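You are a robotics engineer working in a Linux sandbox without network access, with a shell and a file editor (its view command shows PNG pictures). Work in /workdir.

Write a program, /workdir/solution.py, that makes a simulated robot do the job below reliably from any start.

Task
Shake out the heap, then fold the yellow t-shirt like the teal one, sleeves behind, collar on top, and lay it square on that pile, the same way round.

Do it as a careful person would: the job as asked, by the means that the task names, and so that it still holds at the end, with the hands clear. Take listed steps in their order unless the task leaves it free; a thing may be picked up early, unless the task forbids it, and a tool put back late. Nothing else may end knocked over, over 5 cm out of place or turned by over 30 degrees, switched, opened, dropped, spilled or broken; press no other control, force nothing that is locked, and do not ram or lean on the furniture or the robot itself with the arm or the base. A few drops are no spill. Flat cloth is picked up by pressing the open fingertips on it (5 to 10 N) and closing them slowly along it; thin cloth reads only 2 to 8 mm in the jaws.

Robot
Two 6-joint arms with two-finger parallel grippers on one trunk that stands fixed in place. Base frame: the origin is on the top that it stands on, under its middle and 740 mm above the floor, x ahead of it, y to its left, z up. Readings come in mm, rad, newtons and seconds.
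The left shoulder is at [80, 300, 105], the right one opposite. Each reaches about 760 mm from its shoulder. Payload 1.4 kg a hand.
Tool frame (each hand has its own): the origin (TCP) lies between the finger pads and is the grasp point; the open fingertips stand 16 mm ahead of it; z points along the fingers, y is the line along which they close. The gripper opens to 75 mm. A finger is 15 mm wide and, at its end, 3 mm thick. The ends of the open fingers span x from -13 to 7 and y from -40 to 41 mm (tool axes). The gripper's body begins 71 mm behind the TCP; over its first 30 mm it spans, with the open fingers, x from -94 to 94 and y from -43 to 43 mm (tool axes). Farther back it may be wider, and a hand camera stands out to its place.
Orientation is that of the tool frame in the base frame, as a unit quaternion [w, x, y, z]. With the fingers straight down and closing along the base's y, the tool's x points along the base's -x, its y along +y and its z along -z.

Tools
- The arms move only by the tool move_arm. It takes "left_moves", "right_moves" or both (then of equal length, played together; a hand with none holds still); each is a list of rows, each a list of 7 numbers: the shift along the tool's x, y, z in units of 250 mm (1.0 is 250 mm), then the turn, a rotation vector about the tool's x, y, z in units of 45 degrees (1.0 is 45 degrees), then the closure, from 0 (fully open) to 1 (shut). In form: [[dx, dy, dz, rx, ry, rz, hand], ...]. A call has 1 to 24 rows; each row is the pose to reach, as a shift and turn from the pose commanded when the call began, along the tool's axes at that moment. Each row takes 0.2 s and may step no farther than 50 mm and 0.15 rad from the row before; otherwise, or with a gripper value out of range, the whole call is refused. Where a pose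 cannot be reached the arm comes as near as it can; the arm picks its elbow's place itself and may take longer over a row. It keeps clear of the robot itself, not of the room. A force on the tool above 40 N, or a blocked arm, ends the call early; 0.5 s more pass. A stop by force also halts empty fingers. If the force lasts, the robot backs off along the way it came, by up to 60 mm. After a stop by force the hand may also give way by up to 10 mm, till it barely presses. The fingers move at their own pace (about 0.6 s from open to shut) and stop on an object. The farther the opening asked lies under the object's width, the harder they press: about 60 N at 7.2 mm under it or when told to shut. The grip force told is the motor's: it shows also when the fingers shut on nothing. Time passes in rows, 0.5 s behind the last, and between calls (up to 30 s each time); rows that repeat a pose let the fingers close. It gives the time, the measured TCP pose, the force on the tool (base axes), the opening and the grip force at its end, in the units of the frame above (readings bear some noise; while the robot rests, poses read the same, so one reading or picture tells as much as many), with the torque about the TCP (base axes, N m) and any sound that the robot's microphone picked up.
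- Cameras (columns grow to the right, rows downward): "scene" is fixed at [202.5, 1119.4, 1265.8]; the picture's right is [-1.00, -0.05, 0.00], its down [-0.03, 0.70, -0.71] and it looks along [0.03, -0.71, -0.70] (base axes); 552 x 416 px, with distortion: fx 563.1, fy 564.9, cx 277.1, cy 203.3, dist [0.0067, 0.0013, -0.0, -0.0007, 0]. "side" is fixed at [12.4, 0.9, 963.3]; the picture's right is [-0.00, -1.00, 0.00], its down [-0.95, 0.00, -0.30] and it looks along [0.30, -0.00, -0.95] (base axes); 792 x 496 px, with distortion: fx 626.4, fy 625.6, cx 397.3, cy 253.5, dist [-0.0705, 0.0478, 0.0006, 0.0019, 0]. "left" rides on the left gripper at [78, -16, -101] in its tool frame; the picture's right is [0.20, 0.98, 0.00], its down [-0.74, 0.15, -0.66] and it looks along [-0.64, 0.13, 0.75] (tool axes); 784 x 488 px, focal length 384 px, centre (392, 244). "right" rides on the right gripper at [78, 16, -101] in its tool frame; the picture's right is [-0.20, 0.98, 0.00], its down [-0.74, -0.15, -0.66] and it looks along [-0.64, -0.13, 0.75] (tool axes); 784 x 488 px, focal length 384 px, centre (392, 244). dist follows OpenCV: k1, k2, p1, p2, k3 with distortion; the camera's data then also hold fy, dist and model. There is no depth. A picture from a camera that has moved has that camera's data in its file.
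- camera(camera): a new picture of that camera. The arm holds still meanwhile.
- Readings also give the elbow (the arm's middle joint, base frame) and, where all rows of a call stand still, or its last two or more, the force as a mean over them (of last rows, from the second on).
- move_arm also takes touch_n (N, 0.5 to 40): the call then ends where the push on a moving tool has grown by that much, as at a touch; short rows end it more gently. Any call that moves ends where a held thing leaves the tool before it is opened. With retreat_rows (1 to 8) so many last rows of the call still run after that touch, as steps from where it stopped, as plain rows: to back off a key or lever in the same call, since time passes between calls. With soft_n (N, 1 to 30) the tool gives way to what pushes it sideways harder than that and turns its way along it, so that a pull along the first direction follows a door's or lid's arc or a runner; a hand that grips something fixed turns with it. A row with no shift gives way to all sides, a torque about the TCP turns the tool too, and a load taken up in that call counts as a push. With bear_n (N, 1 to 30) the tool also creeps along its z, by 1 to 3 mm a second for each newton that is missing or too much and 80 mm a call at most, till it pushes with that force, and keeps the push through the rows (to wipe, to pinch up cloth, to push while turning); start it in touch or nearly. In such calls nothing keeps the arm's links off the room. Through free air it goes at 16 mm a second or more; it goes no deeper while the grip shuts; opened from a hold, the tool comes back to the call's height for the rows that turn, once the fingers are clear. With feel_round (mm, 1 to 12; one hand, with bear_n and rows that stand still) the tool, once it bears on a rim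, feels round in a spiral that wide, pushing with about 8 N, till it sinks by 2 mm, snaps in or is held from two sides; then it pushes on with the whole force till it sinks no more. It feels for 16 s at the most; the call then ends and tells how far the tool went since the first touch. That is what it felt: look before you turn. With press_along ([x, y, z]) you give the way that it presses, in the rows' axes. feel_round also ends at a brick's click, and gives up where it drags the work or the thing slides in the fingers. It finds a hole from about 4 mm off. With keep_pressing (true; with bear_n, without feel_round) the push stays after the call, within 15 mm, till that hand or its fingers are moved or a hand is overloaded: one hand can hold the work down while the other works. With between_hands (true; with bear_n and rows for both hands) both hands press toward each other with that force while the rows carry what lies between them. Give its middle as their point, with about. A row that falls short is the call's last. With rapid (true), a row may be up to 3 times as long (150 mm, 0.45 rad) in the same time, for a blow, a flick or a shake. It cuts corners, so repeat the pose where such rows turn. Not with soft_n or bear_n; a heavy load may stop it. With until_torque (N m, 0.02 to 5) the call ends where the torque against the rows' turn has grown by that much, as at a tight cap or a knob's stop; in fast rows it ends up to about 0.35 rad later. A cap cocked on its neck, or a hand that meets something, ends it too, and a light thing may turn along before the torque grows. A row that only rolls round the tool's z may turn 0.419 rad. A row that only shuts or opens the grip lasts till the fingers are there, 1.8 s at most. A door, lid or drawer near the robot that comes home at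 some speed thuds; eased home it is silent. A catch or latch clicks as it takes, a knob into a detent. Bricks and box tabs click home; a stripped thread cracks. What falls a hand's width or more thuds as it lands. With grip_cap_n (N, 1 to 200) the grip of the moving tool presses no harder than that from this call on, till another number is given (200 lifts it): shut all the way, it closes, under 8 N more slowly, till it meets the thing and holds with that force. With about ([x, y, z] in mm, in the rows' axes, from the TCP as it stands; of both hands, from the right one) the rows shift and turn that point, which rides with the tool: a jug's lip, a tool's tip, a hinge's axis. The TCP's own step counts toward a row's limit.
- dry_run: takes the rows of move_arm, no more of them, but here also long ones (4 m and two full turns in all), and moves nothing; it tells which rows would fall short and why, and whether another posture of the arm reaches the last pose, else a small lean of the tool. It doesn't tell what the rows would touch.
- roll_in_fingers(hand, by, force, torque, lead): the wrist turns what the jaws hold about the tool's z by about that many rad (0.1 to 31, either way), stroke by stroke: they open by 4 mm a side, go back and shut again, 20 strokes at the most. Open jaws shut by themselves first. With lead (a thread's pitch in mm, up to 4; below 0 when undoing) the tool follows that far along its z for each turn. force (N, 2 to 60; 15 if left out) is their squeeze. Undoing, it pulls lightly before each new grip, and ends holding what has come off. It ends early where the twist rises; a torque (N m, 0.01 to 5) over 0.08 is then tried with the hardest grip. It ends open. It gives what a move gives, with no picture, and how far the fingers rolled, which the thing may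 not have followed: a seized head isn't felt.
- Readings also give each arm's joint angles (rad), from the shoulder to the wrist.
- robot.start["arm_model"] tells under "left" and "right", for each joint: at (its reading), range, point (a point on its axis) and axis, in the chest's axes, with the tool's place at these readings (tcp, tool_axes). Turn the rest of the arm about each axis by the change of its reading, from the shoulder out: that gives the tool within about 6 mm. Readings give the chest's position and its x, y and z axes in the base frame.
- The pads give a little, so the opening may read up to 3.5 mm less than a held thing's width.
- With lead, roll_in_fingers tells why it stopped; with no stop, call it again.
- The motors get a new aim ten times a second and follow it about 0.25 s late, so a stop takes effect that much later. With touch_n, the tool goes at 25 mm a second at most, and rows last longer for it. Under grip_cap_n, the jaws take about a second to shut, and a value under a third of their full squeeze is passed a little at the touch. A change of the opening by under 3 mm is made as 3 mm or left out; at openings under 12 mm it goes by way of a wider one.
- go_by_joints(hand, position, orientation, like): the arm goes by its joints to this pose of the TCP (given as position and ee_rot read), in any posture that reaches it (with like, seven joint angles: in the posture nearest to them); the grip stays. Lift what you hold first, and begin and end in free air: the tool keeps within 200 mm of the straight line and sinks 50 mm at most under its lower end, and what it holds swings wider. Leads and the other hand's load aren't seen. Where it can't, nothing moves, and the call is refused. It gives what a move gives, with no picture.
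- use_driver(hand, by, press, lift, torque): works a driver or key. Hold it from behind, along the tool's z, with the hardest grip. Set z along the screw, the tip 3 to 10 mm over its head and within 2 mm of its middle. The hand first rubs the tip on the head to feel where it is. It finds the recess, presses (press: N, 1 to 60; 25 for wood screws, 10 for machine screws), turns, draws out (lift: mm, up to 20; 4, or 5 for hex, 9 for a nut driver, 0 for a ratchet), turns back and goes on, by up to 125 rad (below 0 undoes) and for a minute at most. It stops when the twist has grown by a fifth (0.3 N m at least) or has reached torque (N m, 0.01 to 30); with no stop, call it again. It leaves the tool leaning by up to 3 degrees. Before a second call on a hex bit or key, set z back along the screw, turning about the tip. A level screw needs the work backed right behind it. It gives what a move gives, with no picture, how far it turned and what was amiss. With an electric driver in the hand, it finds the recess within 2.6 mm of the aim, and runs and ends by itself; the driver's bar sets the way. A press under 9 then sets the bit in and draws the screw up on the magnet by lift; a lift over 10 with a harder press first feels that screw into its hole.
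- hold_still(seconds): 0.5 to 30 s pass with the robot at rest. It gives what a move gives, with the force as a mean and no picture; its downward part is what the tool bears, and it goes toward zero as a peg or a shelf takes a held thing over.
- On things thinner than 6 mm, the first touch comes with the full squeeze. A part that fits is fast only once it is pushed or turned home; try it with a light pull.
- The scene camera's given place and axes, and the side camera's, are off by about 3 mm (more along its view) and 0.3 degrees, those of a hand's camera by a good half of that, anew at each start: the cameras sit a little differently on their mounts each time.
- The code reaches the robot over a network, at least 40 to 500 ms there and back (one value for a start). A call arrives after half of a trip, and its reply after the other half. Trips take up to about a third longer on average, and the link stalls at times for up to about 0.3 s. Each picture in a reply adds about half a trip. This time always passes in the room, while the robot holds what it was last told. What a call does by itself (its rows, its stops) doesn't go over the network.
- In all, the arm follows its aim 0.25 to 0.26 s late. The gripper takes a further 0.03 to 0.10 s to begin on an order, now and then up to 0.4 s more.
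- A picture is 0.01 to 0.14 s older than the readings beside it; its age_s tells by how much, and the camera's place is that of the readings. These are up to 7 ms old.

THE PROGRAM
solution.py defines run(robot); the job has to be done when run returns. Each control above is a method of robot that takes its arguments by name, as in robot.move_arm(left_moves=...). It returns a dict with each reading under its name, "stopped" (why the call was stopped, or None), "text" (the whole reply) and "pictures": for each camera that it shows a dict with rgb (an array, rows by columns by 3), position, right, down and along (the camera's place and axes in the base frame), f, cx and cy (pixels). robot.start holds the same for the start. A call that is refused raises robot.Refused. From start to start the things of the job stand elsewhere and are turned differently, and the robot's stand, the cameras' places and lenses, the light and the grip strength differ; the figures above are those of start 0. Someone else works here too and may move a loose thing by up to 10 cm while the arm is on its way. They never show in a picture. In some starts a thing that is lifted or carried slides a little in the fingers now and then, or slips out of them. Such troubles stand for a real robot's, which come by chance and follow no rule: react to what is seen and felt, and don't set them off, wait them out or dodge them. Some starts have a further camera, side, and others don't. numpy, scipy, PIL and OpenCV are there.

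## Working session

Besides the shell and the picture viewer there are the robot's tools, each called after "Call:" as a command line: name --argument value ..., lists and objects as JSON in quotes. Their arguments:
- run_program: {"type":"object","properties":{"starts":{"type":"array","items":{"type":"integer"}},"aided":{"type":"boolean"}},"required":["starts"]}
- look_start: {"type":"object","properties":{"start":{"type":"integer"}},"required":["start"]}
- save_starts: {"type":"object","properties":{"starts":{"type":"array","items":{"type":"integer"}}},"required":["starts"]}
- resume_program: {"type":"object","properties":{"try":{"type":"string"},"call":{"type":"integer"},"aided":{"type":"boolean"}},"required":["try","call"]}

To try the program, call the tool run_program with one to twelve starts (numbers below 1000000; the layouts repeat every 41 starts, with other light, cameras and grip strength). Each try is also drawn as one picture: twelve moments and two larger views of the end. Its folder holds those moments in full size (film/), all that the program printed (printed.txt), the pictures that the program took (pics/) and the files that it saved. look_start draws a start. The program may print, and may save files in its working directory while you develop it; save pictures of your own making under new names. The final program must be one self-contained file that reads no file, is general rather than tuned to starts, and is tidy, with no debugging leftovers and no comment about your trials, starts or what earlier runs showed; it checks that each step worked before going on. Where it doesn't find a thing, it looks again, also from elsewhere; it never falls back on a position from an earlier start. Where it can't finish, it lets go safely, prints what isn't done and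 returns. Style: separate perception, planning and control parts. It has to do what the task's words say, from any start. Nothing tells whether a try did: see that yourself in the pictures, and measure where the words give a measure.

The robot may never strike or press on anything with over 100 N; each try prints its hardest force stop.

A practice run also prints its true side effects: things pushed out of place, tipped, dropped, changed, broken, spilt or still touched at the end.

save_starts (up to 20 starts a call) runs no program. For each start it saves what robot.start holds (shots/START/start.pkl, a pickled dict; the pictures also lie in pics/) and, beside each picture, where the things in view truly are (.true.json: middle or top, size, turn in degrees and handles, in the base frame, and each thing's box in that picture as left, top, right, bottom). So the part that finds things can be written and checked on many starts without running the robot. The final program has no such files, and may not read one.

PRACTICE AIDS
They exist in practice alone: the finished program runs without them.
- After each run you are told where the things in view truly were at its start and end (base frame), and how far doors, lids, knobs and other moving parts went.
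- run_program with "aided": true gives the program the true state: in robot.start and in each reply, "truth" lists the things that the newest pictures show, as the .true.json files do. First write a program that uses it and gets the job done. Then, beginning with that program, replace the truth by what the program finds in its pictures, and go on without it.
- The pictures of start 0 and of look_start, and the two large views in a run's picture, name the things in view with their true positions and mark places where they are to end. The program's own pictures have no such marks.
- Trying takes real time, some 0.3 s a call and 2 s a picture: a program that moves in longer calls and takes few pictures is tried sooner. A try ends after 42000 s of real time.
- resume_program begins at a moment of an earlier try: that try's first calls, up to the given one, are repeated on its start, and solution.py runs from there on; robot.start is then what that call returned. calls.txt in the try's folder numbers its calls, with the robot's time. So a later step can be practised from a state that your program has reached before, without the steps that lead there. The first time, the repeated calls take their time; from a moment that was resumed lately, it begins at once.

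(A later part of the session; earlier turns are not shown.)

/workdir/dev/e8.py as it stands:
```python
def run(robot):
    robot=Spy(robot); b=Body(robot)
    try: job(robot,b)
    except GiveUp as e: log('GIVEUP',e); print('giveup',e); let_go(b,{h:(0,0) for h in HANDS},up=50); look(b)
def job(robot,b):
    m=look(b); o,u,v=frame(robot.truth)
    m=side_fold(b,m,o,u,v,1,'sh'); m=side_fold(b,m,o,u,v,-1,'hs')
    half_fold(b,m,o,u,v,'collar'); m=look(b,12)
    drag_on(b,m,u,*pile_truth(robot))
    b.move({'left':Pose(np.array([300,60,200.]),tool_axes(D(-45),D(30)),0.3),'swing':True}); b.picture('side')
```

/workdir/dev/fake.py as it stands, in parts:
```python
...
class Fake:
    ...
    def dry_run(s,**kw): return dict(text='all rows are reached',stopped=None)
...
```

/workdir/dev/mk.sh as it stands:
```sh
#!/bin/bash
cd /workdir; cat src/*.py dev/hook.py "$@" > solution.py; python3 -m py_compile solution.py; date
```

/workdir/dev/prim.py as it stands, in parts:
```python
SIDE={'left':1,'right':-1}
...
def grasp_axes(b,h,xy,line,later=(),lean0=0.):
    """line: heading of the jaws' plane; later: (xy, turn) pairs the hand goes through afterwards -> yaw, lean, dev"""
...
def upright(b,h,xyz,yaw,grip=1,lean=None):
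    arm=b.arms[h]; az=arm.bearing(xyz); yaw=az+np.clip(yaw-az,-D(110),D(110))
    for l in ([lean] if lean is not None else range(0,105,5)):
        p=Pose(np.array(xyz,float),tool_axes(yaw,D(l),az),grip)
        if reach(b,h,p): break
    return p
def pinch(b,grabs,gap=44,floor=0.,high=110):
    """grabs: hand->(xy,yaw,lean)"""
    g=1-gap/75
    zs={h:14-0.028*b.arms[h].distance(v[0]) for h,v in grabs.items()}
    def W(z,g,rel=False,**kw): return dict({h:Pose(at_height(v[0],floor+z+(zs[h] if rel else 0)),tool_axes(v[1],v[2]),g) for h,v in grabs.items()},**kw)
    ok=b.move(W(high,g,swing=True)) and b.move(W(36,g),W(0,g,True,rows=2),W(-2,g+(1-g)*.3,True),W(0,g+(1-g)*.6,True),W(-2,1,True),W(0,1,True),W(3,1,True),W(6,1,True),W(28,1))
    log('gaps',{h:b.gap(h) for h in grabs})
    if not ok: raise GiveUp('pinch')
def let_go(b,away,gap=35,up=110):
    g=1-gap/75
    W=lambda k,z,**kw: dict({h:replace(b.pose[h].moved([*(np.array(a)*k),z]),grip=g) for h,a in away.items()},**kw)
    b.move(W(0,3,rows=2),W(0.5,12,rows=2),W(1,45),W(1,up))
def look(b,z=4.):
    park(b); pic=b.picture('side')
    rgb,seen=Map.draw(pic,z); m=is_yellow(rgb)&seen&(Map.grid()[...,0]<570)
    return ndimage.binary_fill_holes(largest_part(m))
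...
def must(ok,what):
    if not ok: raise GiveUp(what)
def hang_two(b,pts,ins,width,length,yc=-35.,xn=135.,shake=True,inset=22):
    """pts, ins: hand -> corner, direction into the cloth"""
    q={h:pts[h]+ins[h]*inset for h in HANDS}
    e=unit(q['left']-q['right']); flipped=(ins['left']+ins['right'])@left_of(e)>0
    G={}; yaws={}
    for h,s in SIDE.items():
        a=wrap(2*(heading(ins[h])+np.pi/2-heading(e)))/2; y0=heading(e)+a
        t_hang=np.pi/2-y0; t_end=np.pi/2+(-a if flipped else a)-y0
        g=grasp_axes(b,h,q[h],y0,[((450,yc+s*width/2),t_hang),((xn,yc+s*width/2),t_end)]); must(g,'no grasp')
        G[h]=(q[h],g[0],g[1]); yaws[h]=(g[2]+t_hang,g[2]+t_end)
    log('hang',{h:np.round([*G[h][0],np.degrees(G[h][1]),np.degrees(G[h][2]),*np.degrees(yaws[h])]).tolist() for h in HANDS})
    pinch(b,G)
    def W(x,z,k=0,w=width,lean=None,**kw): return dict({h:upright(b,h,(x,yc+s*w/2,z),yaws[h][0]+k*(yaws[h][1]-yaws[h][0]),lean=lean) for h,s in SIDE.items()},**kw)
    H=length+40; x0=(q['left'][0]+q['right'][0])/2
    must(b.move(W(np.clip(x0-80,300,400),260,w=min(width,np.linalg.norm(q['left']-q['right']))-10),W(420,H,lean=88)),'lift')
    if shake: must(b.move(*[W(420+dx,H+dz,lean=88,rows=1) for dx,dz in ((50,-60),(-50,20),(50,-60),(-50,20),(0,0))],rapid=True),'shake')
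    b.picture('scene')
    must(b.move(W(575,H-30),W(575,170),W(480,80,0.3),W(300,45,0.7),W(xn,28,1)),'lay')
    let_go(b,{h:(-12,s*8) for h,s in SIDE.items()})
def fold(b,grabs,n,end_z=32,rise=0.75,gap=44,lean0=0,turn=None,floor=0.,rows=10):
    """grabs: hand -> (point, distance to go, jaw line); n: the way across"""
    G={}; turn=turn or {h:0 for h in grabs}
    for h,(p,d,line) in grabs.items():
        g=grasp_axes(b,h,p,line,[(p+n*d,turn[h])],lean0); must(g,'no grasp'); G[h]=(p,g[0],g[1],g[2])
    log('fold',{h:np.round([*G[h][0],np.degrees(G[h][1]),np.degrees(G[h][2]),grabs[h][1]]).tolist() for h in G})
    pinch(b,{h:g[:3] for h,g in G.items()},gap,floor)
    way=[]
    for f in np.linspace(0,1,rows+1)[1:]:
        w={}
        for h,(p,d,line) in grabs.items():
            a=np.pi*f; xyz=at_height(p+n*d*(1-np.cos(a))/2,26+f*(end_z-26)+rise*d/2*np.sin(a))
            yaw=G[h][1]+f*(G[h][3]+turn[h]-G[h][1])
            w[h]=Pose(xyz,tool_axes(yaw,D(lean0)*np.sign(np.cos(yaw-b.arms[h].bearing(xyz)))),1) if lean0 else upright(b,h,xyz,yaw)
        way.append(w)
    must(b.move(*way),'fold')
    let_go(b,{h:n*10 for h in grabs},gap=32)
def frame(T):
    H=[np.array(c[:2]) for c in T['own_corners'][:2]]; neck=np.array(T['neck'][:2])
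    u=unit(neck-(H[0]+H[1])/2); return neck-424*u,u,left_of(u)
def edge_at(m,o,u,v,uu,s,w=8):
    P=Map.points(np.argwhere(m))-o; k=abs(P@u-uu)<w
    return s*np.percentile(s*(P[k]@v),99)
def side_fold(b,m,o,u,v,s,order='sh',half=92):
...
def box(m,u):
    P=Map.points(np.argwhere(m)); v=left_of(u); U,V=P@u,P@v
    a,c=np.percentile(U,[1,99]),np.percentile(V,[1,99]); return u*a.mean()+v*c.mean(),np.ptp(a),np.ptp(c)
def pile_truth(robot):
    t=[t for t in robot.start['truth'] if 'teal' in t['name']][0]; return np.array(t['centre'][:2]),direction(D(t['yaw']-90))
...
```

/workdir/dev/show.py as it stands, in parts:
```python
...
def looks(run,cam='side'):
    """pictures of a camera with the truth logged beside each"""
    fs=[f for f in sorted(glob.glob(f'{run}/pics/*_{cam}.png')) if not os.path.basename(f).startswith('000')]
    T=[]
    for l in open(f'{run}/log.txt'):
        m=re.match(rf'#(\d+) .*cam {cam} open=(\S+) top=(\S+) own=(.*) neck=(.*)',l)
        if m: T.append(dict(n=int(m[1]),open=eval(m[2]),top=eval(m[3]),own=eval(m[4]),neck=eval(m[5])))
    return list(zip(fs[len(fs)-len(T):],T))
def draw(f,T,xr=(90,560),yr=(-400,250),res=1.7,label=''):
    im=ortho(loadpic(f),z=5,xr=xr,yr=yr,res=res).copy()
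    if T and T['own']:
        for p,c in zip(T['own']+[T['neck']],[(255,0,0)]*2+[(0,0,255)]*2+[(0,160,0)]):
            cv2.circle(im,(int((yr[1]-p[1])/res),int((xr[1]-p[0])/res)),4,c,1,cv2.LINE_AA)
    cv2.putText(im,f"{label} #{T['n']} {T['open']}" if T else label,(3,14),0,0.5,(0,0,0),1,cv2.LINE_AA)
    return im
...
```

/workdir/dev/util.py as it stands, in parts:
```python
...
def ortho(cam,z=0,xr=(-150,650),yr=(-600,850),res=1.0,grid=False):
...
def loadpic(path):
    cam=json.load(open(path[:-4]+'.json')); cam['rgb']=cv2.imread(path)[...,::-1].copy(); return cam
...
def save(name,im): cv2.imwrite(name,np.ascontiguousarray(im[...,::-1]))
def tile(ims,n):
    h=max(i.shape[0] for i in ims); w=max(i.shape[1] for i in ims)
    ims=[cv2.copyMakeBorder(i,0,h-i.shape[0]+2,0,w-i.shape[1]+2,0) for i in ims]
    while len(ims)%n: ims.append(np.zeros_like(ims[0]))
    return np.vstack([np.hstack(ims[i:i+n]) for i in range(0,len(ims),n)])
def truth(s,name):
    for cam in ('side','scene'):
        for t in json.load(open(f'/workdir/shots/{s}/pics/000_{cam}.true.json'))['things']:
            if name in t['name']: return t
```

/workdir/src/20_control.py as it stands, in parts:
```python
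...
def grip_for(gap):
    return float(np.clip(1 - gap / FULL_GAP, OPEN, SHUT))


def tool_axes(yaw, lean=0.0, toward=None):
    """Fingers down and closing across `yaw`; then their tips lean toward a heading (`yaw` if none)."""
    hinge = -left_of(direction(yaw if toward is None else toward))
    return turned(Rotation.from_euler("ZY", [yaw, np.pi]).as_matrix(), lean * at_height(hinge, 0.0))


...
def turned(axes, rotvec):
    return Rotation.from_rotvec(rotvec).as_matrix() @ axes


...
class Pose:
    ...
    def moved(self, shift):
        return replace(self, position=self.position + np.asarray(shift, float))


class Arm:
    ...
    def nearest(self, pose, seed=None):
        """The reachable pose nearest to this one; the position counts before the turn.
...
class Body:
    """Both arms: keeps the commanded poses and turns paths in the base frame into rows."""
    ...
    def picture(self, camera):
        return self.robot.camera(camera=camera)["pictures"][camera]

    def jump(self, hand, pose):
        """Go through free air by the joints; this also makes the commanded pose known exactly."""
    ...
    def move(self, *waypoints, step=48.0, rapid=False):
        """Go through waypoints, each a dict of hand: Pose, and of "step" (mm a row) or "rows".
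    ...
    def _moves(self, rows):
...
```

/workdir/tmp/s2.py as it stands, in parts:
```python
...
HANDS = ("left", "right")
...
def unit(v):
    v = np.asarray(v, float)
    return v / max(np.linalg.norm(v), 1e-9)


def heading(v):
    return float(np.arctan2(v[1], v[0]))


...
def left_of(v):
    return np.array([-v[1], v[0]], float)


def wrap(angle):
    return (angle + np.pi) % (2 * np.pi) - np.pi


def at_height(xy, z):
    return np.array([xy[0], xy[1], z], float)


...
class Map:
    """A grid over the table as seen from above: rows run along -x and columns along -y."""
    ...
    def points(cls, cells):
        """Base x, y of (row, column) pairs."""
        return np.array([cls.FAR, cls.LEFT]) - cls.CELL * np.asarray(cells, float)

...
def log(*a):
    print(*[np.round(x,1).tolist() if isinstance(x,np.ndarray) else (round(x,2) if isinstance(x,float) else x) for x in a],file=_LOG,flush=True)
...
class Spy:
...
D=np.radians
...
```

Call:
resume_program --try "012_start8" --call 41 --aided true

```text
start 8: the program ran to its end; ended at 208 s after 42 calls; force stops 0; side effects: none; picture: runs/014_start8/film.png
truly, at the start (base frame, mm): yellow t-shirt middle [333.0, -221.0, 32.0], its own corners (two of the hem, then the upper outer ends) [[254.0, -225.0, 1.0], [326.0, -216.0, 1.0], [382.0, -319.0, 1.0], [278.0, -144.0, 1.0]], the middle of its top edge [417.0, -243.0, 5.0], 20% lying open; folded teal t-shirt middle [300.0, 417.0, 31.0], turned 68.0 degrees; folded red t-shirt middle [301.0, 409.0, 10.0], turned 66.0 degrees
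truly, at the end (base frame, mm): yellow t-shirt middle [300.0, 386.0, 45.0], its own corners (two of the hem, then the upper outer ends) [[167.0, 448.0, 9.0], [140.0, 390.0, 25.0], [387.0, 369.0, 68.0], [330.0, 315.0, 54.0]], the middle of its top edge [427.0, 312.0, 2.0], 35% lying open; folded red t-shirt middle [303.0, 414.0, 10.0], turned 65.0 degrees; folded teal t-shirt middle [307.0, 435.0, 31.0], turned 65.0 degrees
```

```bash
cd /workdir; cat > dev/brief.sh <<'E'
#!/bin/bash
# the log without the uneventful moves
for d in "$@"; do echo "== $d"; grep -v "go_by.*\] *$" $d/log.txt | grep -v "move_arm.*F \[[-0-9, ]*\] *$" | grep -v "cam s" | cut -c1-${W:-260}; done
E
chmod +x dev/brief.sh; dev/brief.sh runs/014*; python3 - <<'E'
import sys; sys.path.insert(0,'dev')
from show import *
L=looks(glob.glob('runs/014*')[0])
save('tmp/a.png',tile([draw(f,T,res=1.3,xr=(70,560),yr=(-290,230)) for f,T in L[:-1]]+[draw(*L[-1],res=1.3,xr=(70,560),yr=(100,620))],4))
E
```

```text
== runs/014_start8
edge s 1 317.06 235.48
fold {'left': [429.0, 187.0, 1.0, 0.0, 255.0]}
gaps {'left': 3.7}
edge h 1 55.81 114.02
fold {'left': [170.0, 61.0, 1.0, 0.0, 12.0]}
gaps {'left': 2.7}
edge h -1 29.32 142.04
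fold {'right': [148.0, -163.0, 1.0, 0.0, 68.0]}
gaps {'right': 2.7}
edge s -1 314.17 196.63
fold {'right': [433.0, -213.0, 1.0, 0.0, 177.0]}
gaps {'right': 4.4}
strip -10.14 414.14 -16.18
fold {'right': [500.0, -47.0, 91.0, 20.0, 372.0]}
gaps {'right': 0.0}
packet [323.1, -40.4] 414.74 185.24
gaps {'left': 4.1}
```

View /workdir/tmp/a.png

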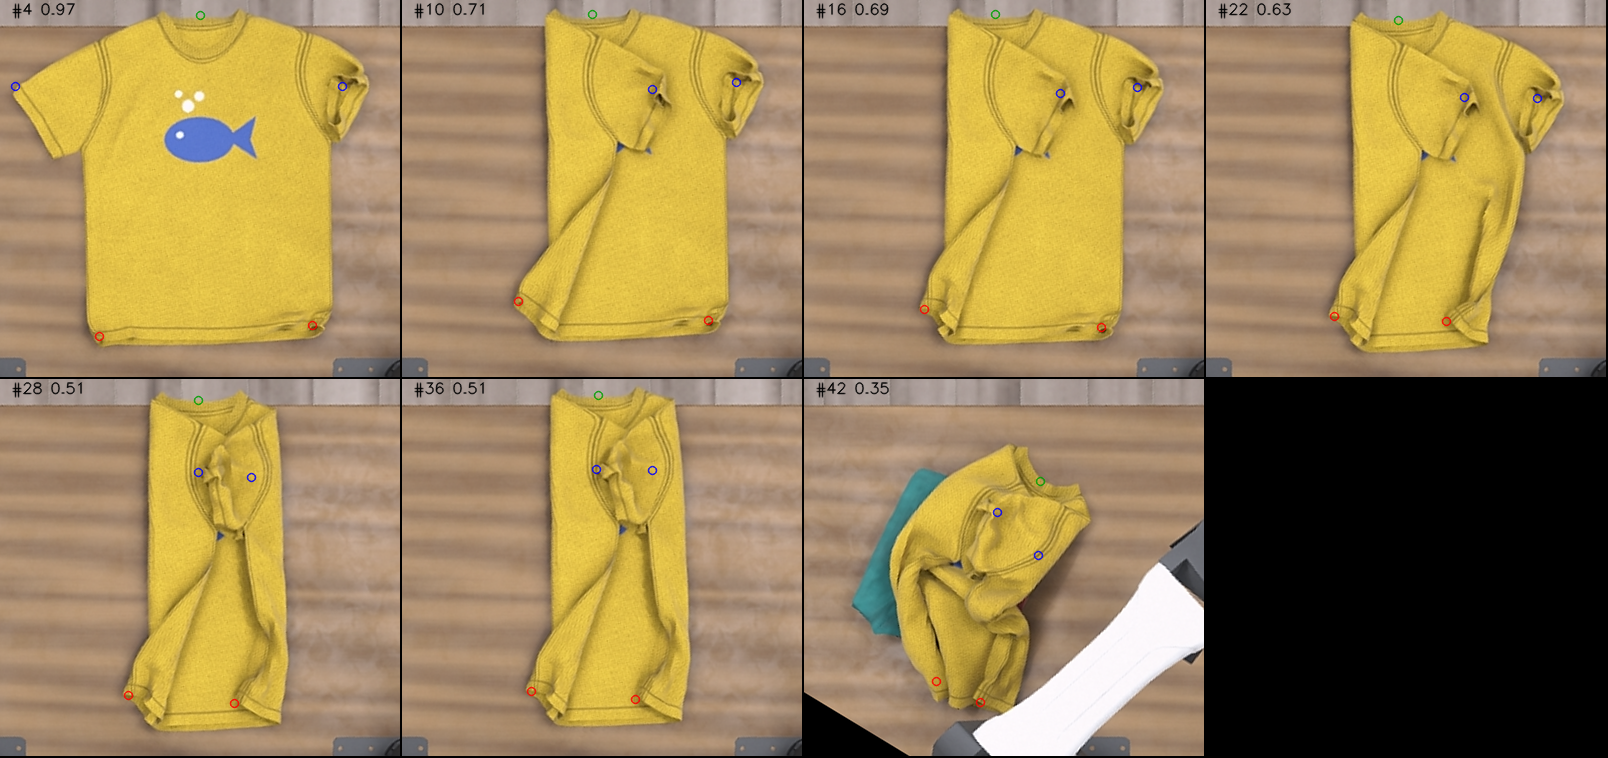

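```bash
cd /workdir && cat > dev/e9.py <<'E'
import re
def run(robot):
    robot=Spy(robot); b=Body(robot); R=robot._r
    for s in (1,-1):
      far='left' if s>0 else 'right'; near='right' if s>0 else 'left'
      b.move({near:Pose(np.array([200.,-s*120,200]),tool_axes(s*D(30),D(20)),.4),far:Pose(np.array([380.,s*300,200]),tool_axes(0,D(20)),.4),'swing':True})
      for h in HANDS: b.jump(h,b.pose[h])
      for yc in (-40,-10):
       for yaw,l0 in ((0,0),(30,0),(30,20),(50,0),(50,25),(-30,0)):
        out=[]
        for l1,fx in ((0,420),(20,420),(35,420),(20,460)):
            way=[]
            for f in (-1,0,.25,.5,.75,1):
                a=np.pi*max(f,0); k=(1-np.cos(a))/2; z=110 if f<0 else 15+f*15
                pn=np.array([140,yc+s*(142-100*k),z+40*np.sin(a)]); pf=np.array([fx,yc+s*(205-225*k),z+85*np.sin(a)])
                an=turned(tool_axes(s*D(yaw),D(l0)*(1-k)),D(l1)*k*np.array([s,0,0]))
                way.append({near:b.arms[near].nearest(Pose(pn,an,1))[1],far:upright(b,far,pf,0)})
            t=R.dry_run(**b._moves(way))['text']; m=re.search(r'(left|right) hand would fall short: row ([\d, ]+) \(row \d+: (.*?); short by ([\d.]+)',t)
            out.append(f"{m[1][0]}{m[2].replace(', ','')}{'A' if 'other' in m[3] else 'B' if 'body' in m[3] else 'R'}" if m else 'ok')
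        log(s,yc,yaw,l0,out)
E
dev/mk.sh dev/prim.py dev/e9.py;  python3 dev/fake.py 0 | tail -2
```

```text
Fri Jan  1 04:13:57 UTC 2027
-1 -10 -30 0 ['ok', 'ok', 'ok', 'ok']
```

Call:
run_program --starts '[0]' --aided true

```text
start 0: the program ran to its end; ended at 18 s after 102 calls; force stops 0; side effects: none; picture: runs/015_start0/film.png
truly, at the start (base frame, mm): yellow t-shirt middle [327.0, -139.0, 32.0], its own corners (two of the hem, then the upper outer ends) [[406.0, -135.0, 1.0], [334.0, -144.0, 1.0], [278.0, -41.0, 1.0], [382.0, -216.0, 1.0]], the middle of its top edge [243.0, -117.0, 5.0], 21% lying open; folded teal t-shirt middle [245.0, 495.0, 31.0], turned 94.0 degrees; folded red t-shirt middle [244.0, 490.0, 10.0], turned 91.0 degrees
truly, at the end (base frame, mm): yellow t-shirt middle [327.0, -139.0, 32.0], its own corners (two of the hem, then the upper outer ends) [[406.0, -135.0, 1.0], [334.0, -144.0, 1.0], [278.0, -41.0, 1.0], [382.0, -216.0, 1.0]], the middle of its top edge [243.0, -117.0, 5.0], 21% lying open; folded teal t-shirt middle [245.0, 495.0, 31.0], turned 94.0 degrees; folded red t-shirt middle [244.0, 490.0, 10.0], turned 91.0 degrees
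```

```bash
cd /workdir && dev/brief.sh runs/015*
```

```text
== runs/015_start0
1 -40 0 0 ['l156A', 'l1A', 'l1A', 'l1A']
1 -40 30 0 ['l12456A', 'l12A', 'l12A', 'l12A']
1 -40 30 20 ['l56A', 'ok', 'ok', 'ok']
1 -40 50 0 ['l123456A', 'l1234A', 'l124A', 'l123A']
1 -40 50 25 ['l56A', 'ok', 'ok', 'ok']
1 -40 -30 0 ['ok', 'ok', 'ok', 'ok']
1 -10 0 0 ['l256A', 'l2A', 'l2A', 'l12A']
1 -10 30 0 ['l123A', 'l1234A', 'l1234A', 'l124A']
1 -10 30 20 ['l56A', 'ok', 'ok', 'ok']
1 -10 50 0 ['l12A', 'l1245A', 'l12A', 'l1245A']
1 -10 50 25 ['l56A', 'ok', 'ok', 'ok']
1 -10 -30 0 ['l6A', 'ok', 'ok', 'ok']
-1 -40 0 0 ['l12A', 'l12A', 'l12A', 'l123A']
-1 -40 30 0 ['l123A', 'l123A', 'l123A', 'l12A']
-1 -40 30 20 ['l123A', 'l123A', 'l123A', 'l23A']
-1 -40 50 0 ['l12A', 'l12A', 'l12A', 'l123A']
-1 -40 50 25 ['l12A', 'l12A', 'l12A', 'l1A']
-1 -40 -30 0 ['l123A', 'l123A', 'l12A', 'l12A']
-1 -10 0 0 ['l123A', 'l123A', 'l123A', 'l123A']
-1 -10 30 0 ['l12A', 'l12A', 'l12A', 'l12A']
-1 -10 30 20 ['r456A', 'ok', 'ok', 'ok']
-1 -10 50 0 ['l12A', 'l12A', 'l12A', 'l12A']
-1 -10 50 25 ['r456A', 'ok', 'ok', 'ok']
-1 -10 -30 0 ['l1A', 'l1A', 'l1A', 'l1A']
```

```bash
cd /workdir && cat >> dev/prim.py <<'E'
import re
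def feasible(b,way):
    t=b.robot._r.dry_run(**b._moves([{h:b.arms[h].nearest(w[h])[1] for h in HANDS if h in w} for w in way]))['text']
    if 'short' in t: log('dry',t[:200])
    return 'short' not in t
def arc(p,shift,f,end_z,rise):
    a=np.pi*f; return at_height(p+shift*(1-np.cos(a))/2,26+f*(end_z-26)+rise*np.linalg.norm(shift)/2*np.sin(a))
def side_fold2(b,m,o,u,v,s,half=94,loss=(12,24)):
    far='left' if s>0 else 'right'; near='right' if s>0 else 'left'
    P=Map.points(np.argwhere(m))-o; U,V=P@u,s*(P@v)
    u0=np.percentile(U[(V>100)&(V<150)],0.5); eh=s*edge_at(m,o,u,v,u0+40,s)
    k=U>240; e=np.percentile(V[k],99.9); uu=float(np.mean(U[k&(V>e-35)]))-8; es=s*edge_at(m,o,u,v,uu,s)
    pn=o+u*(u0+19)+v*s*(eh-19); dn=2*(eh-19-half)-loss[0]; pf=o+u*uu+v*s*(es-16); df=2*(es-16-half)-loss[1]
    log('side2',s,pn,float(dn),pf,float(df))
    yn=heading(u)+s*D(40); gf=grasp_axes(b,far,pf,heading(u))
    way=[]
    for f in np.linspace(0,1,11)[1:]:
        an=turned(tool_axes(yn-s*D(30)*f,D(22)*(1-f)),D(28)*f*np.array([s,0,0]))
        way.append({near:Pose(arc(pn,-s*v*dn,f,30,0.9),an,1),far:upright(b,far,arc(pf,-s*v*df,f,34,0.75),gf[0])})
    G={near:(pn,yn,D(22)),far:(pf,gf[0],gf[1])}
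    pre={near:Pose(np.array([200.,-s*90,150]),tool_axes(s*D(30),D(20)),.4),far:Pose(at_height(pf,110),tool_axes(gf[0],gf[1]),.4)}
    b.move(dict(pre,swing=True))
    if not feasible(b,[{h:Pose(at_height(g[0],z),tool_axes(*g[1:])) for h,g in G.items()} for z in (80,5)]+way): return side_fold(b,look(b),o,u,v,s,'hs',half+8)
    pinch(b,G,high=80); must(b.move(*way),'fold2'); let_go(b,{h:-s*v*10 for h in HANDS},gap=32,up=80)
    b.move({near:pre[near],far:b.pose[far].moved([0,s*100,40])})
    return look(b)
def half_hem(b,m,o,u,v,h='right',short=24):
    P=Map.points(np.argwhere(m))-o; U,V=P@u,P@v
    vc=np.mean(np.percentile(V[U<80],[1,99])); vt=np.mean(np.percentile(V[U>300],[1,99]))
    u0=np.percentile(U[abs(V-vc)<25],0.3); u1=np.percentile(U[abs(V-vt)<25],99.7); log('strip',float(u0),float(u1),float(vc),float(vt))
    p=o+u*(u0+20)+v*vc; q=o+u*(u1-short-20)+v*vt
    fold(b,{h:(p,np.linalg.norm(q-p),heading(v))},unit(q-p),end_z=46,rise=0.6,rows=14)
def hang_lay(b,p,d_in,L,start,way_dir,top=42,turn=0,gap=50,floor=3,ahead=25,inset=18):
    """p: middle of an edge; d_in: into the packet; start: where the lower edge is to touch; way_dir: the way of laying"""
    h='left'; q=p+d_in*inset; end=start+way_dir*(L-inset)
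    g=grasp_axes(b,h,q,heading(d_in)+np.pi/2,[(start,turn),(end,turn)]); must(g,'no grasp'); log('carry',q,np.degrees(g),start,end)
    pinch(b,{h:(q,g[0],g[1])},gap=gap,floor=floor); l=L-inset+10
    P=lambda xy,z,k,**kw: dict({h:upright(b,h,at_height(xy,z),g[0]+k*turn)},**kw)
    must(b.move(P(q+d_in*40,100,0,step=30),P(q+d_in*110,l+10,0,step=30),P(q+d_in*110,l+90,0,step=30)),'lift'); b.picture('scene')
    must(b.move(P(start,top+l+45,1,step=35,swing=True),P(start,top+l+45,1),P(start,top+l+45,1)),'carry'); b.picture('scene')
    must(b.move(P(start,top+l+4,1,step=15),P(start+way_dir*40,top+l-15,1,step=15),P(start+way_dir*(l-70+ahead),top+70,1,step=22),P(end,top+32,1,step=15)),'lay')
    let_go(b,{h:way_dir*10},gap=gap,up=70)
def look_pile(b):
    b.move({'left':Pose(np.array([200,40,200.]),tool_axes(D(-60),D(30)),0.3),'swing':True}); b.picture('side')
E
python3 - <<'E'
s=open('/workdir/dev/e8.py').read()
s=s[:s.index("    m=side_fold")]+'''    m=side_fold2(b,m,o,u,v,1); m=side_fold2(b,m,o,u,v,-1)
    half_hem(b,m,o,u,v); m=look(b,12)
    c,L,W=box(m,u); log('packet',c,float(L),float(W)); pc,pu=pile_truth(robot)
    hang_lay(b,c-u*L/2,u,L,pc-pu*L/2,pu,turn=wrap(heading(pu)-heading(u))); look_pile(b)
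'''
open('/workdir/dev/e8.py','w').write(s)
E
dev/mk.sh dev/prim.py dev/e8.py;  python3 dev/fake.py 8 012 14 | grep -v "^#"
cat > dev/steps.py <<'E'
import sys; sys.path.insert(0,'/workdir/dev')
from show import *
run=glob.glob(f'/workdir/runs/{sys.argv[1]}*')[0]; L=looks(run); k=int(sys.argv[2]) if len(sys.argv)>2 else 0
ims=[draw(f,T,res=1.3,xr=(70,560),yr=(-290,230) if T['neck'][1]<200 else (130,650)) for f,T in L[k:]]
for f,T in looks(run,'scene'): ims.append(cv2.resize(loadpic(f)['rgb'],(400,302),interpolation=cv2.INTER_AREA))
save('/workdir/tmp/a.png',tile(ims,min(4,len(ims))))
E
```

```text
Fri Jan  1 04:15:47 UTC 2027
side2 1 [133.1, 95.6] 66.0 [421.2, 181.6] 215.39
gaps {'right': 4, 'left': 4}
side2 -1 [141.7, -178.5] 82.37 [437.0, -223.1] 170.31
gaps {'left': 4, 'right': 4}
strip -1.93 418.73 -4.13 12.45
fold {'right': [134.0, -42.0, 91.0, 0.0, 357.0]}
gaps {'right': 4}
packet [322.4, -21.9] 405.96 398.93
carry [137.5, -25.3] [-89.0, 0.0, -89.0] [111.8, 493.0] [471.5, 347.7]
gaps {'left': 4}
```

Call:
resume_program --try "012_start8" --call 41 --aided true

```text
start 8: the program ran to its end; ended at 162 s after 31 calls; force stops 0; side effects: none; picture: runs/016_start8/film.png
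truly, at the start (base frame, mm): yellow t-shirt middle [333.0, -221.0, 32.0], its own corners (two of the hem, then the upper outer ends) [[254.0, -225.0, 1.0], [326.0, -216.0, 1.0], [382.0, -319.0, 1.0], [278.0, -144.0, 1.0]], the middle of its top edge [417.0, -243.0, 5.0], 20% lying open; folded teal t-shirt middle [300.0, 417.0, 31.0], turned 68.0 degrees; folded red t-shirt middle [301.0, 409.0, 10.0], turned 66.0 degrees
truly, at the end (base frame, mm): yellow t-shirt middle [327.0, -66.0, 6.0], its own corners (two of the hem, then the upper outer ends) [[117.0, 70.0, 11.0], [120.0, -188.0, 20.0], [440.0, -203.0, 23.0], [408.0, -69.0, 28.0]], the middle of its top edge [524.0, -26.0, 2.0], 72% lying open; folded teal t-shirt middle [300.0, 417.0, 31.0], turned 68.0 degrees; folded red t-shirt middle [301.0, 409.0, 10.0], turned 66.0 degrees
giveup fold2
```

```bash
cd /workdir; dev/brief.sh runs/016*; python3 dev/steps.py 016 1
```

```text
== runs/016_start8
side2 1 [133.1, 95.6] 66.0 [421.2, 181.6] 215.38
dry right hand would fall short: row 2, 3 (row 2: the arm would meet the robot's body; short by 37.0 mm and 0.0 rad; another posture of the arm reaches the last pose)
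edge h 1 24.46 152.09
fold {'left': [138.0, 99.0, 1.0, 0.0, 68.0]}
gaps {'left': 3.7}
edge s 1 298.17 238.73
fold {'left': [410.0, 190.0, 1.0, 0.0, 241.0]}
gaps {'left': 3.7}
side2 -1 [136.5, -165.0] 55.13 [429.4, -212.6] 149.14
gaps {'left': 2.7, 'right': 3.7}
#23 t=150.5 real 10 move_arm n=10 | l [136, -166, 34] gap 2.7 F [0, 1, 0] | r [427, -211, 34] gap 3.7 F [-3, 0, 0]  right hand out of reach, approached as far as the arm can: row 1 (row 1: the arm would meet the other arm; short by 9.0 mm and 0.0 rad)
GIVEUP fold2
```

View /workdir/tmp/a.png

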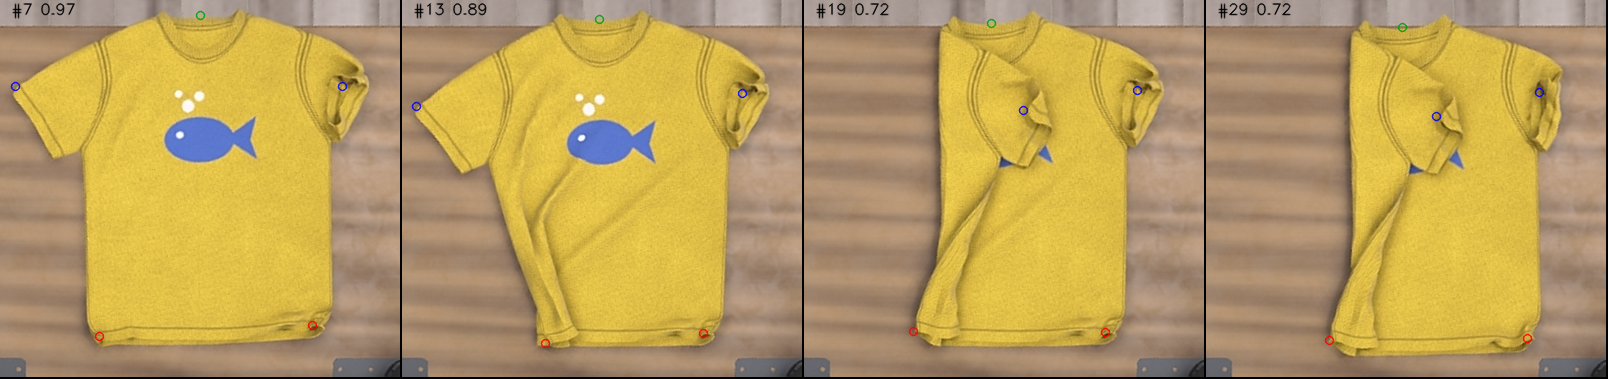

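```bash
cd /workdir && python3 - <<'E'
s=open('dev/prim.py').read()
s=s.replace('''def look(b,''','''def slip_off(b,away,gap=16,up=90,rise=4):
    W=lambda k,z,**kw: dict({h:replace(b.pose[h].moved([*(np.array(a)*k),z]),grip=grip_for(gap)) for h,a in away.items()},**kw)
    must(b.move(W(0.1,0),W(0.2,0),W(1,rise,rows=3),W(1,30),W(1,up)),'slip off')
def look(b,''',1)
s=s.replace("    let_go(b,{h:(-12,s*8) for h,s in SIDE.items()})","    slip_off(b,{h:(-20,s*16) for h,s in SIDE.items()})").replace("W(xn,28,1))","W(xn,26,1))")
s=s.replace("    let_go(b,{h:n*10 for h in grabs},gap=32)","    slip_off(b,{h:n*30 for h in grabs})")
a=s.index("    pn=o+u*(u0+19)"); z=s.index("def half_hem")
s=s[:a]+'''    pn=o+u*(u0+9)+v*s*(eh-17); dn=2*(eh-10-half)-loss[0]; pf=o+u*uu+v*s*(es-9); df=2*(es-12-half)-loss[1]
    log('side2',s,pn,float(dn),pf,float(df))
    yn=heading(u)+s*D(80); gf=grasp_axes(b,far,pf,heading(u)+s*D(15))
    way=[]
    for f in np.linspace(0,1,11)[1:]:
        way.append({near:Pose(arc(pn,-s*v*dn,f,30,0.9),tool_axes(yn-s*D(80)*min(1,f*1.2),D(28),yn),1),far:upright(b,far,arc(pf,-s*v*df,f,34,0.75),gf[0]-s*D(30)*f)})
    G={near:(pn,yn,D(28)),far:(pf,gf[0],gf[1])}
    pre={near:Pose(np.array([180.,-s*40,130]),tool_axes(s*D(70),D(25)),.4),far:Pose(at_height(pf,110),tool_axes(gf[0],gf[1]),.4)}
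    b.move(dict(pre,swing=True))
    for margin in (10,20,30,40): feasible(b,[{near:w[near].moved([0,s*margin,0]),far:w[far]} for w in [{h:Pose(at_height(g[0],z),tool_axes(*g[1:])) for h,g in G.items()} for z in (80,5)]+way]) and log('margin',margin)
    pinch(b,G,gap=40,high=80); must(b.move(*way),'fold2'); slip_off(b,{h:-s*v*30 for h in HANDS},up=70)
    b.move({near:replace(pre[near],grip=.6),far:b.pose[far].moved([0,s*100,40])})
    return look(b)
'''+s[z:]
s=s.replace("p=o+u*(u0+20)+v*vc; q=o+u*(u1-short-20)+v*vt","p=o+u*(u0+10)+v*vc; q=o+u*(u1-short-14)+v*vt").replace("end_z=46,rise=0.6,rows=14)\ndef hang_lay","end_z=44,rise=0.6,rows=14,gap=42)\ndef hang_lay")
open('dev/prim.py','w').write(s)
s=open('dev/e8.py').read()
s=s.replace("    m=look(b); o,u,v=frame(robot.truth)\n","""    m=look(b); C=[np.array(c[:2]) for c in robot.truth['own_corners']]
    if C[0][0]>300:
        H=sorted(C[:2],key=lambda p:-p[1]); e=unit(H[0]-H[1])
        hang_two(b,dict(zip(HANDS,H)),{h:unit(left_of(e)-s*e) for h,s in SIDE.items()},292,430,shake=False,yc=-5,inset=15); m=look(b)
    o,u,v=frame(robot.truth)
""")
open('dev/e8.py','w').write(s)
E
dev/mk.sh dev/prim.py dev/e8.py;  python3 dev/fake.py 8 012 14 | grep -v "^#" | tail -4; python3 dev/fake.py 8 009 27 | head -3
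```

```text
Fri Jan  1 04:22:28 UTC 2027
packet [322.4, -21.9] 405.96 398.93
carry [137.5, -25.3] [-89.0, 0.0, -89.0] [111.8, 493.0] [471.5, 347.7]
gaps {'left': 4}
Traceback (most recent call last):
  File "/workdir/dev/fake.py", line 38, in <module>
    solution.run(Fake(n,*sys.argv[2:])); print(open('log.txt').read() if os.path.exists('log.txt') else '')
    ~~~~~~~~~~~~^^^^^^^^^^^^^^^^^^^^^^^
  File "/workdir/solution.py", line 568, in run
    try: job(robot,b)
         ~~~^^^^^^^^^
  File "/workdir/solution.py", line 576, in job
    m=side_fold2(b,m,o,u,v,1); m=side_fold2(b,m,o,u,v,-1)
  File "/workdir/solution.py", line 540, in side_fold2
    way.append({near:Pose(arc(pn,-s*v*dn,f,30,0.9),tool_axes(yn-s*D(80)*min(1,f*1.2),D(28),yn),1),far:upright(b,far,arc(pf,-s*v*df,f,34,0.75),gf[0]-s*D(30)*f)})
                                                                                                                                              ~~^^^
TypeError: 'NoneType' object is not subscriptable
```

Call:
resume_program --try "009_start8" --call 27 --aided true

```text
start 8: the program ran to its end; ended at 151 s after 42 calls; force stops 0; side effects: none; picture: runs/017_start8/film.png
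truly, at the start (base frame, mm): yellow t-shirt middle [333.0, -221.0, 32.0], its own corners (two of the hem, then the upper outer ends) [[254.0, -225.0, 1.0], [326.0, -216.0, 1.0], [382.0, -319.0, 1.0], [278.0, -144.0, 1.0]], the middle of its top edge [417.0, -243.0, 5.0], 20% lying open; folded teal t-shirt middle [300.0, 417.0, 31.0], turned 68.0 degrees; folded red t-shirt middle [301.0, 409.0, 10.0], turned 66.0 degrees
truly, at the end (base frame, mm): yellow t-shirt middle [313.0, -3.0, 10.0], its own corners (two of the hem, then the upper outer ends) [[115.0, 87.0, 8.0], [90.0, -40.0, 24.0], [425.0, -22.0, 5.0], [415.0, 23.0, 5.0]], the middle of its top edge [506.0, 17.0, 2.0], 51% lying open; folded teal t-shirt middle [300.0, 417.0, 31.0], turned 68.0 degrees; folded red t-shirt middle [301.0, 409.0, 10.0], turned 66.0 degrees
giveup slip off
```

```bash
cd /workdir; dev/brief.sh runs/017*; python3 dev/steps.py 017 1
```

```text
== runs/017_start8
hang {'left': [509.0, 48.0, -52.0, 20.0, -90.0, -135.0], 'right': [474.0, -248.0, 38.0, 0.0, 90.0, 135.0]}
gaps {'left': 3.1, 'right': 3.1}
side2 1 [118.8, 120.6] 71.73 [418.7, 157.9] 77.59
margin 10
margin 20
margin 30
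dry right hand would fall short: row 2 (row 2: the arm would meet the robot's body; short by 5.0 mm and 0.0 rad; another posture of the arm reaches the last pose)
gaps {'right': 3.1, 'left': 4.4}
side2 -1 [124.4, -151.9] 100.81 [426.9, -179.3] 160.5
margin 10
dry left hand would fall short: row 2 (row 2: the arm would meet the robot's body; short by 17.0 mm and 0.0 rad; another posture of the arm reaches the last pose)
dry left hand would fall short: row 2, 3 (row 2: the arm would meet the other arm; short by 55.0 mm and 0.0 rad; another posture of the arm reaches the last pose)
right hand would fall short: row 3 (row 3
dry left hand would fall short: row 1, 2, 3 (row 1: the arm would meet the other arm; short by 8.0 mm and 0.0 rad; another posture of the arm reaches the last pose)
right hand would fall short: row 3 (row
gaps {'left': 1.7, 'right': 2.7}
#29 t=141.7 real 23 move_arm n=9 | l [117, -48, 28] gap 15.6 F [0, -2, -1] | r [417, -7, 36] gap 15.6 F [5, 3, 0]  left hand out of reach, approached as far as the arm can: row 3 (row 3: the arm would meet the robot's body; short by 9.0 mm and 0.0 rad)
GIVEUP slip off
```

View /workdir/tmp/a.png

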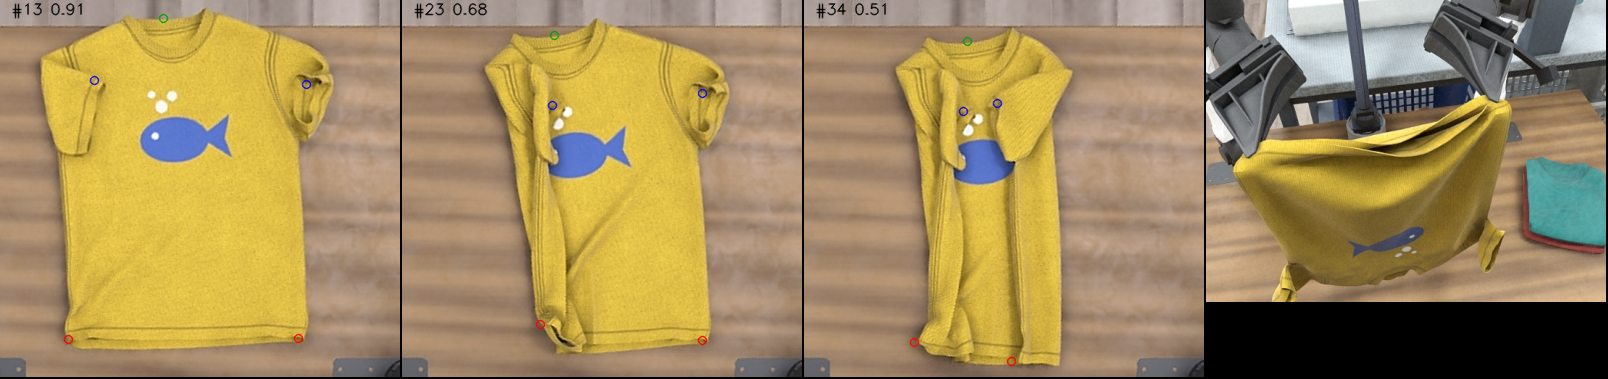

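```bash
cd /workdir && ls runs | tail -4 && grep -n "cam side" runs/017*/log.txt | cut -c1-200; sed -n '/side2 1/,/cam side/p' runs/017*/log.txt | cut -c1-170; cat dev/prim.py | wc -l
```

```text
014_start8
015_start0
016_start8
017_start8
4:#4 t=None cam side open=0.69 top=44.0 own=[[521, 57, 5], [483, -260, 10], [206, -284, 19], [219, 149, 1]] neck=[331, -73, 6]
15:#13 t=None cam side open=0.91 top=33.0 own=[[119, 141, 15], [120, -158, 14], [450, -169, 18], [456, 107, 13]] neck=[536, 17, 1]
31:#23 t=None cam side open=0.68 top=45.0 own=[[138, 50, 43], [118, -160, 13], [439, -161, 18], [423, 34, 5]] neck=[514, 32, 2]
51:#34 t=None cam side open=0.51 top=42.0 own=[[115, 87, 8], [90, -40, 24], [425, -22, 5], [415, 23, 5]] neck=[506, 17, 2]
side2 1 [118.8, 120.6] 71.73 [418.7, 157.9] 77.59
#14 t=98.7 real 2 move_arm n=14 | l [422, 256, 134] gap 40.1 F [-5, 1, -2] | r [268, -111, 153] gap 39.8 F [0, -1, 3] 
#15 t=100.7 real 1 move_arm n=3 | l [418, 158, 112] gap 45.2 F [-3, 1, -1] | r [184, -41, 133] gap 45.9 F [0, 0, 1] 
margin 10
margin 20
margin 30
dry right hand would fall short: row 2 (row 2: the arm would meet the robot's body; short by 5.0 mm and 0.0 rad; another posture of the arm reaches the last pose)
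#16 t=104.5 real 1 move_arm n=4 | l [420, 157, 87] gap 39.4 F [1, 1, 1] | r [117, 114, 81] gap 39.8 F [0, -2, 0] 
#17 t=107.4 real 20 move_arm n=10 | l [416, 156, 26] gap 4.4 F [-2, 2, -2] | r [123, 128, 29] gap 3.1 F [-1, 1, 1] 
gaps {'right': 3.1, 'left': 4.4}
#18 t=111.9 real 43 move_arm n=18 | l [418, 82, 41] gap 4.4 F [-3, 1, 0] | r [128, 56, 37] gap 3.1 F [2, 2, 1] 
#19 t=114.3 real 19 move_arm n=7 | l [426, 52, 94] gap 16.3 F [4, -1, 1] | r [125, 17, 94] gap 16.3 F [0, -2, -2] 
#20 t=117.0 real 8 move_arm n=9 | l [429, 148, 139] gap 16.3 F [1, -1, 0] | r [178, -40, 125] gap 28.2 F [0, 1, 0] 
#21 t=120.9 real 2 move_arm n=14 | l [261, 516, 214] gap 16.3 F [2, 1, 2] | r [274, -474, 209] gap 28.2 F [1, 0, -2] 
#22 t=122.5 real 1 move_arm n=3 | l [192, 540, 229] gap 16.3 F [1, 1, 1] | r [191, -538, 225] gap 28.2 F [1, 0, 0] 
#23 t=None cam side open=0.68 top=45.0 own=[[138, 50, 43], [118, -160, 13], [439, -161, 18], [423, 34, 5]] neck=[514, 32, 2]
172
```

```bash
cd /workdir && python3 - <<'E'
import sys; sys.path.insert(0,'dev')
from show import *
f,T=looks('runs/014_start8')[0]; print(T)
im=ortho(loadpic(f),z=3,xr=(90,570),yr=(-260,240),res=0.55).copy()
for x in range(100,570,20):
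    for y in range(-260,240,20):
        cv2.circle(im,(int((240-y)/.55),int((570-x)/.55)),1,(255,0,0) if x%100==0 or y%100==0 else (0,0,0),-1)
save('tmp/a.png',im)
E
```

```text
{'n': 4, 'open': 0.97, 'top': 34.0, 'own': [[123, 101, 16], [137, -176, 18], [448, -215, 19], [447, 210, 10]], 'neck': [540, -30, -3]}
```

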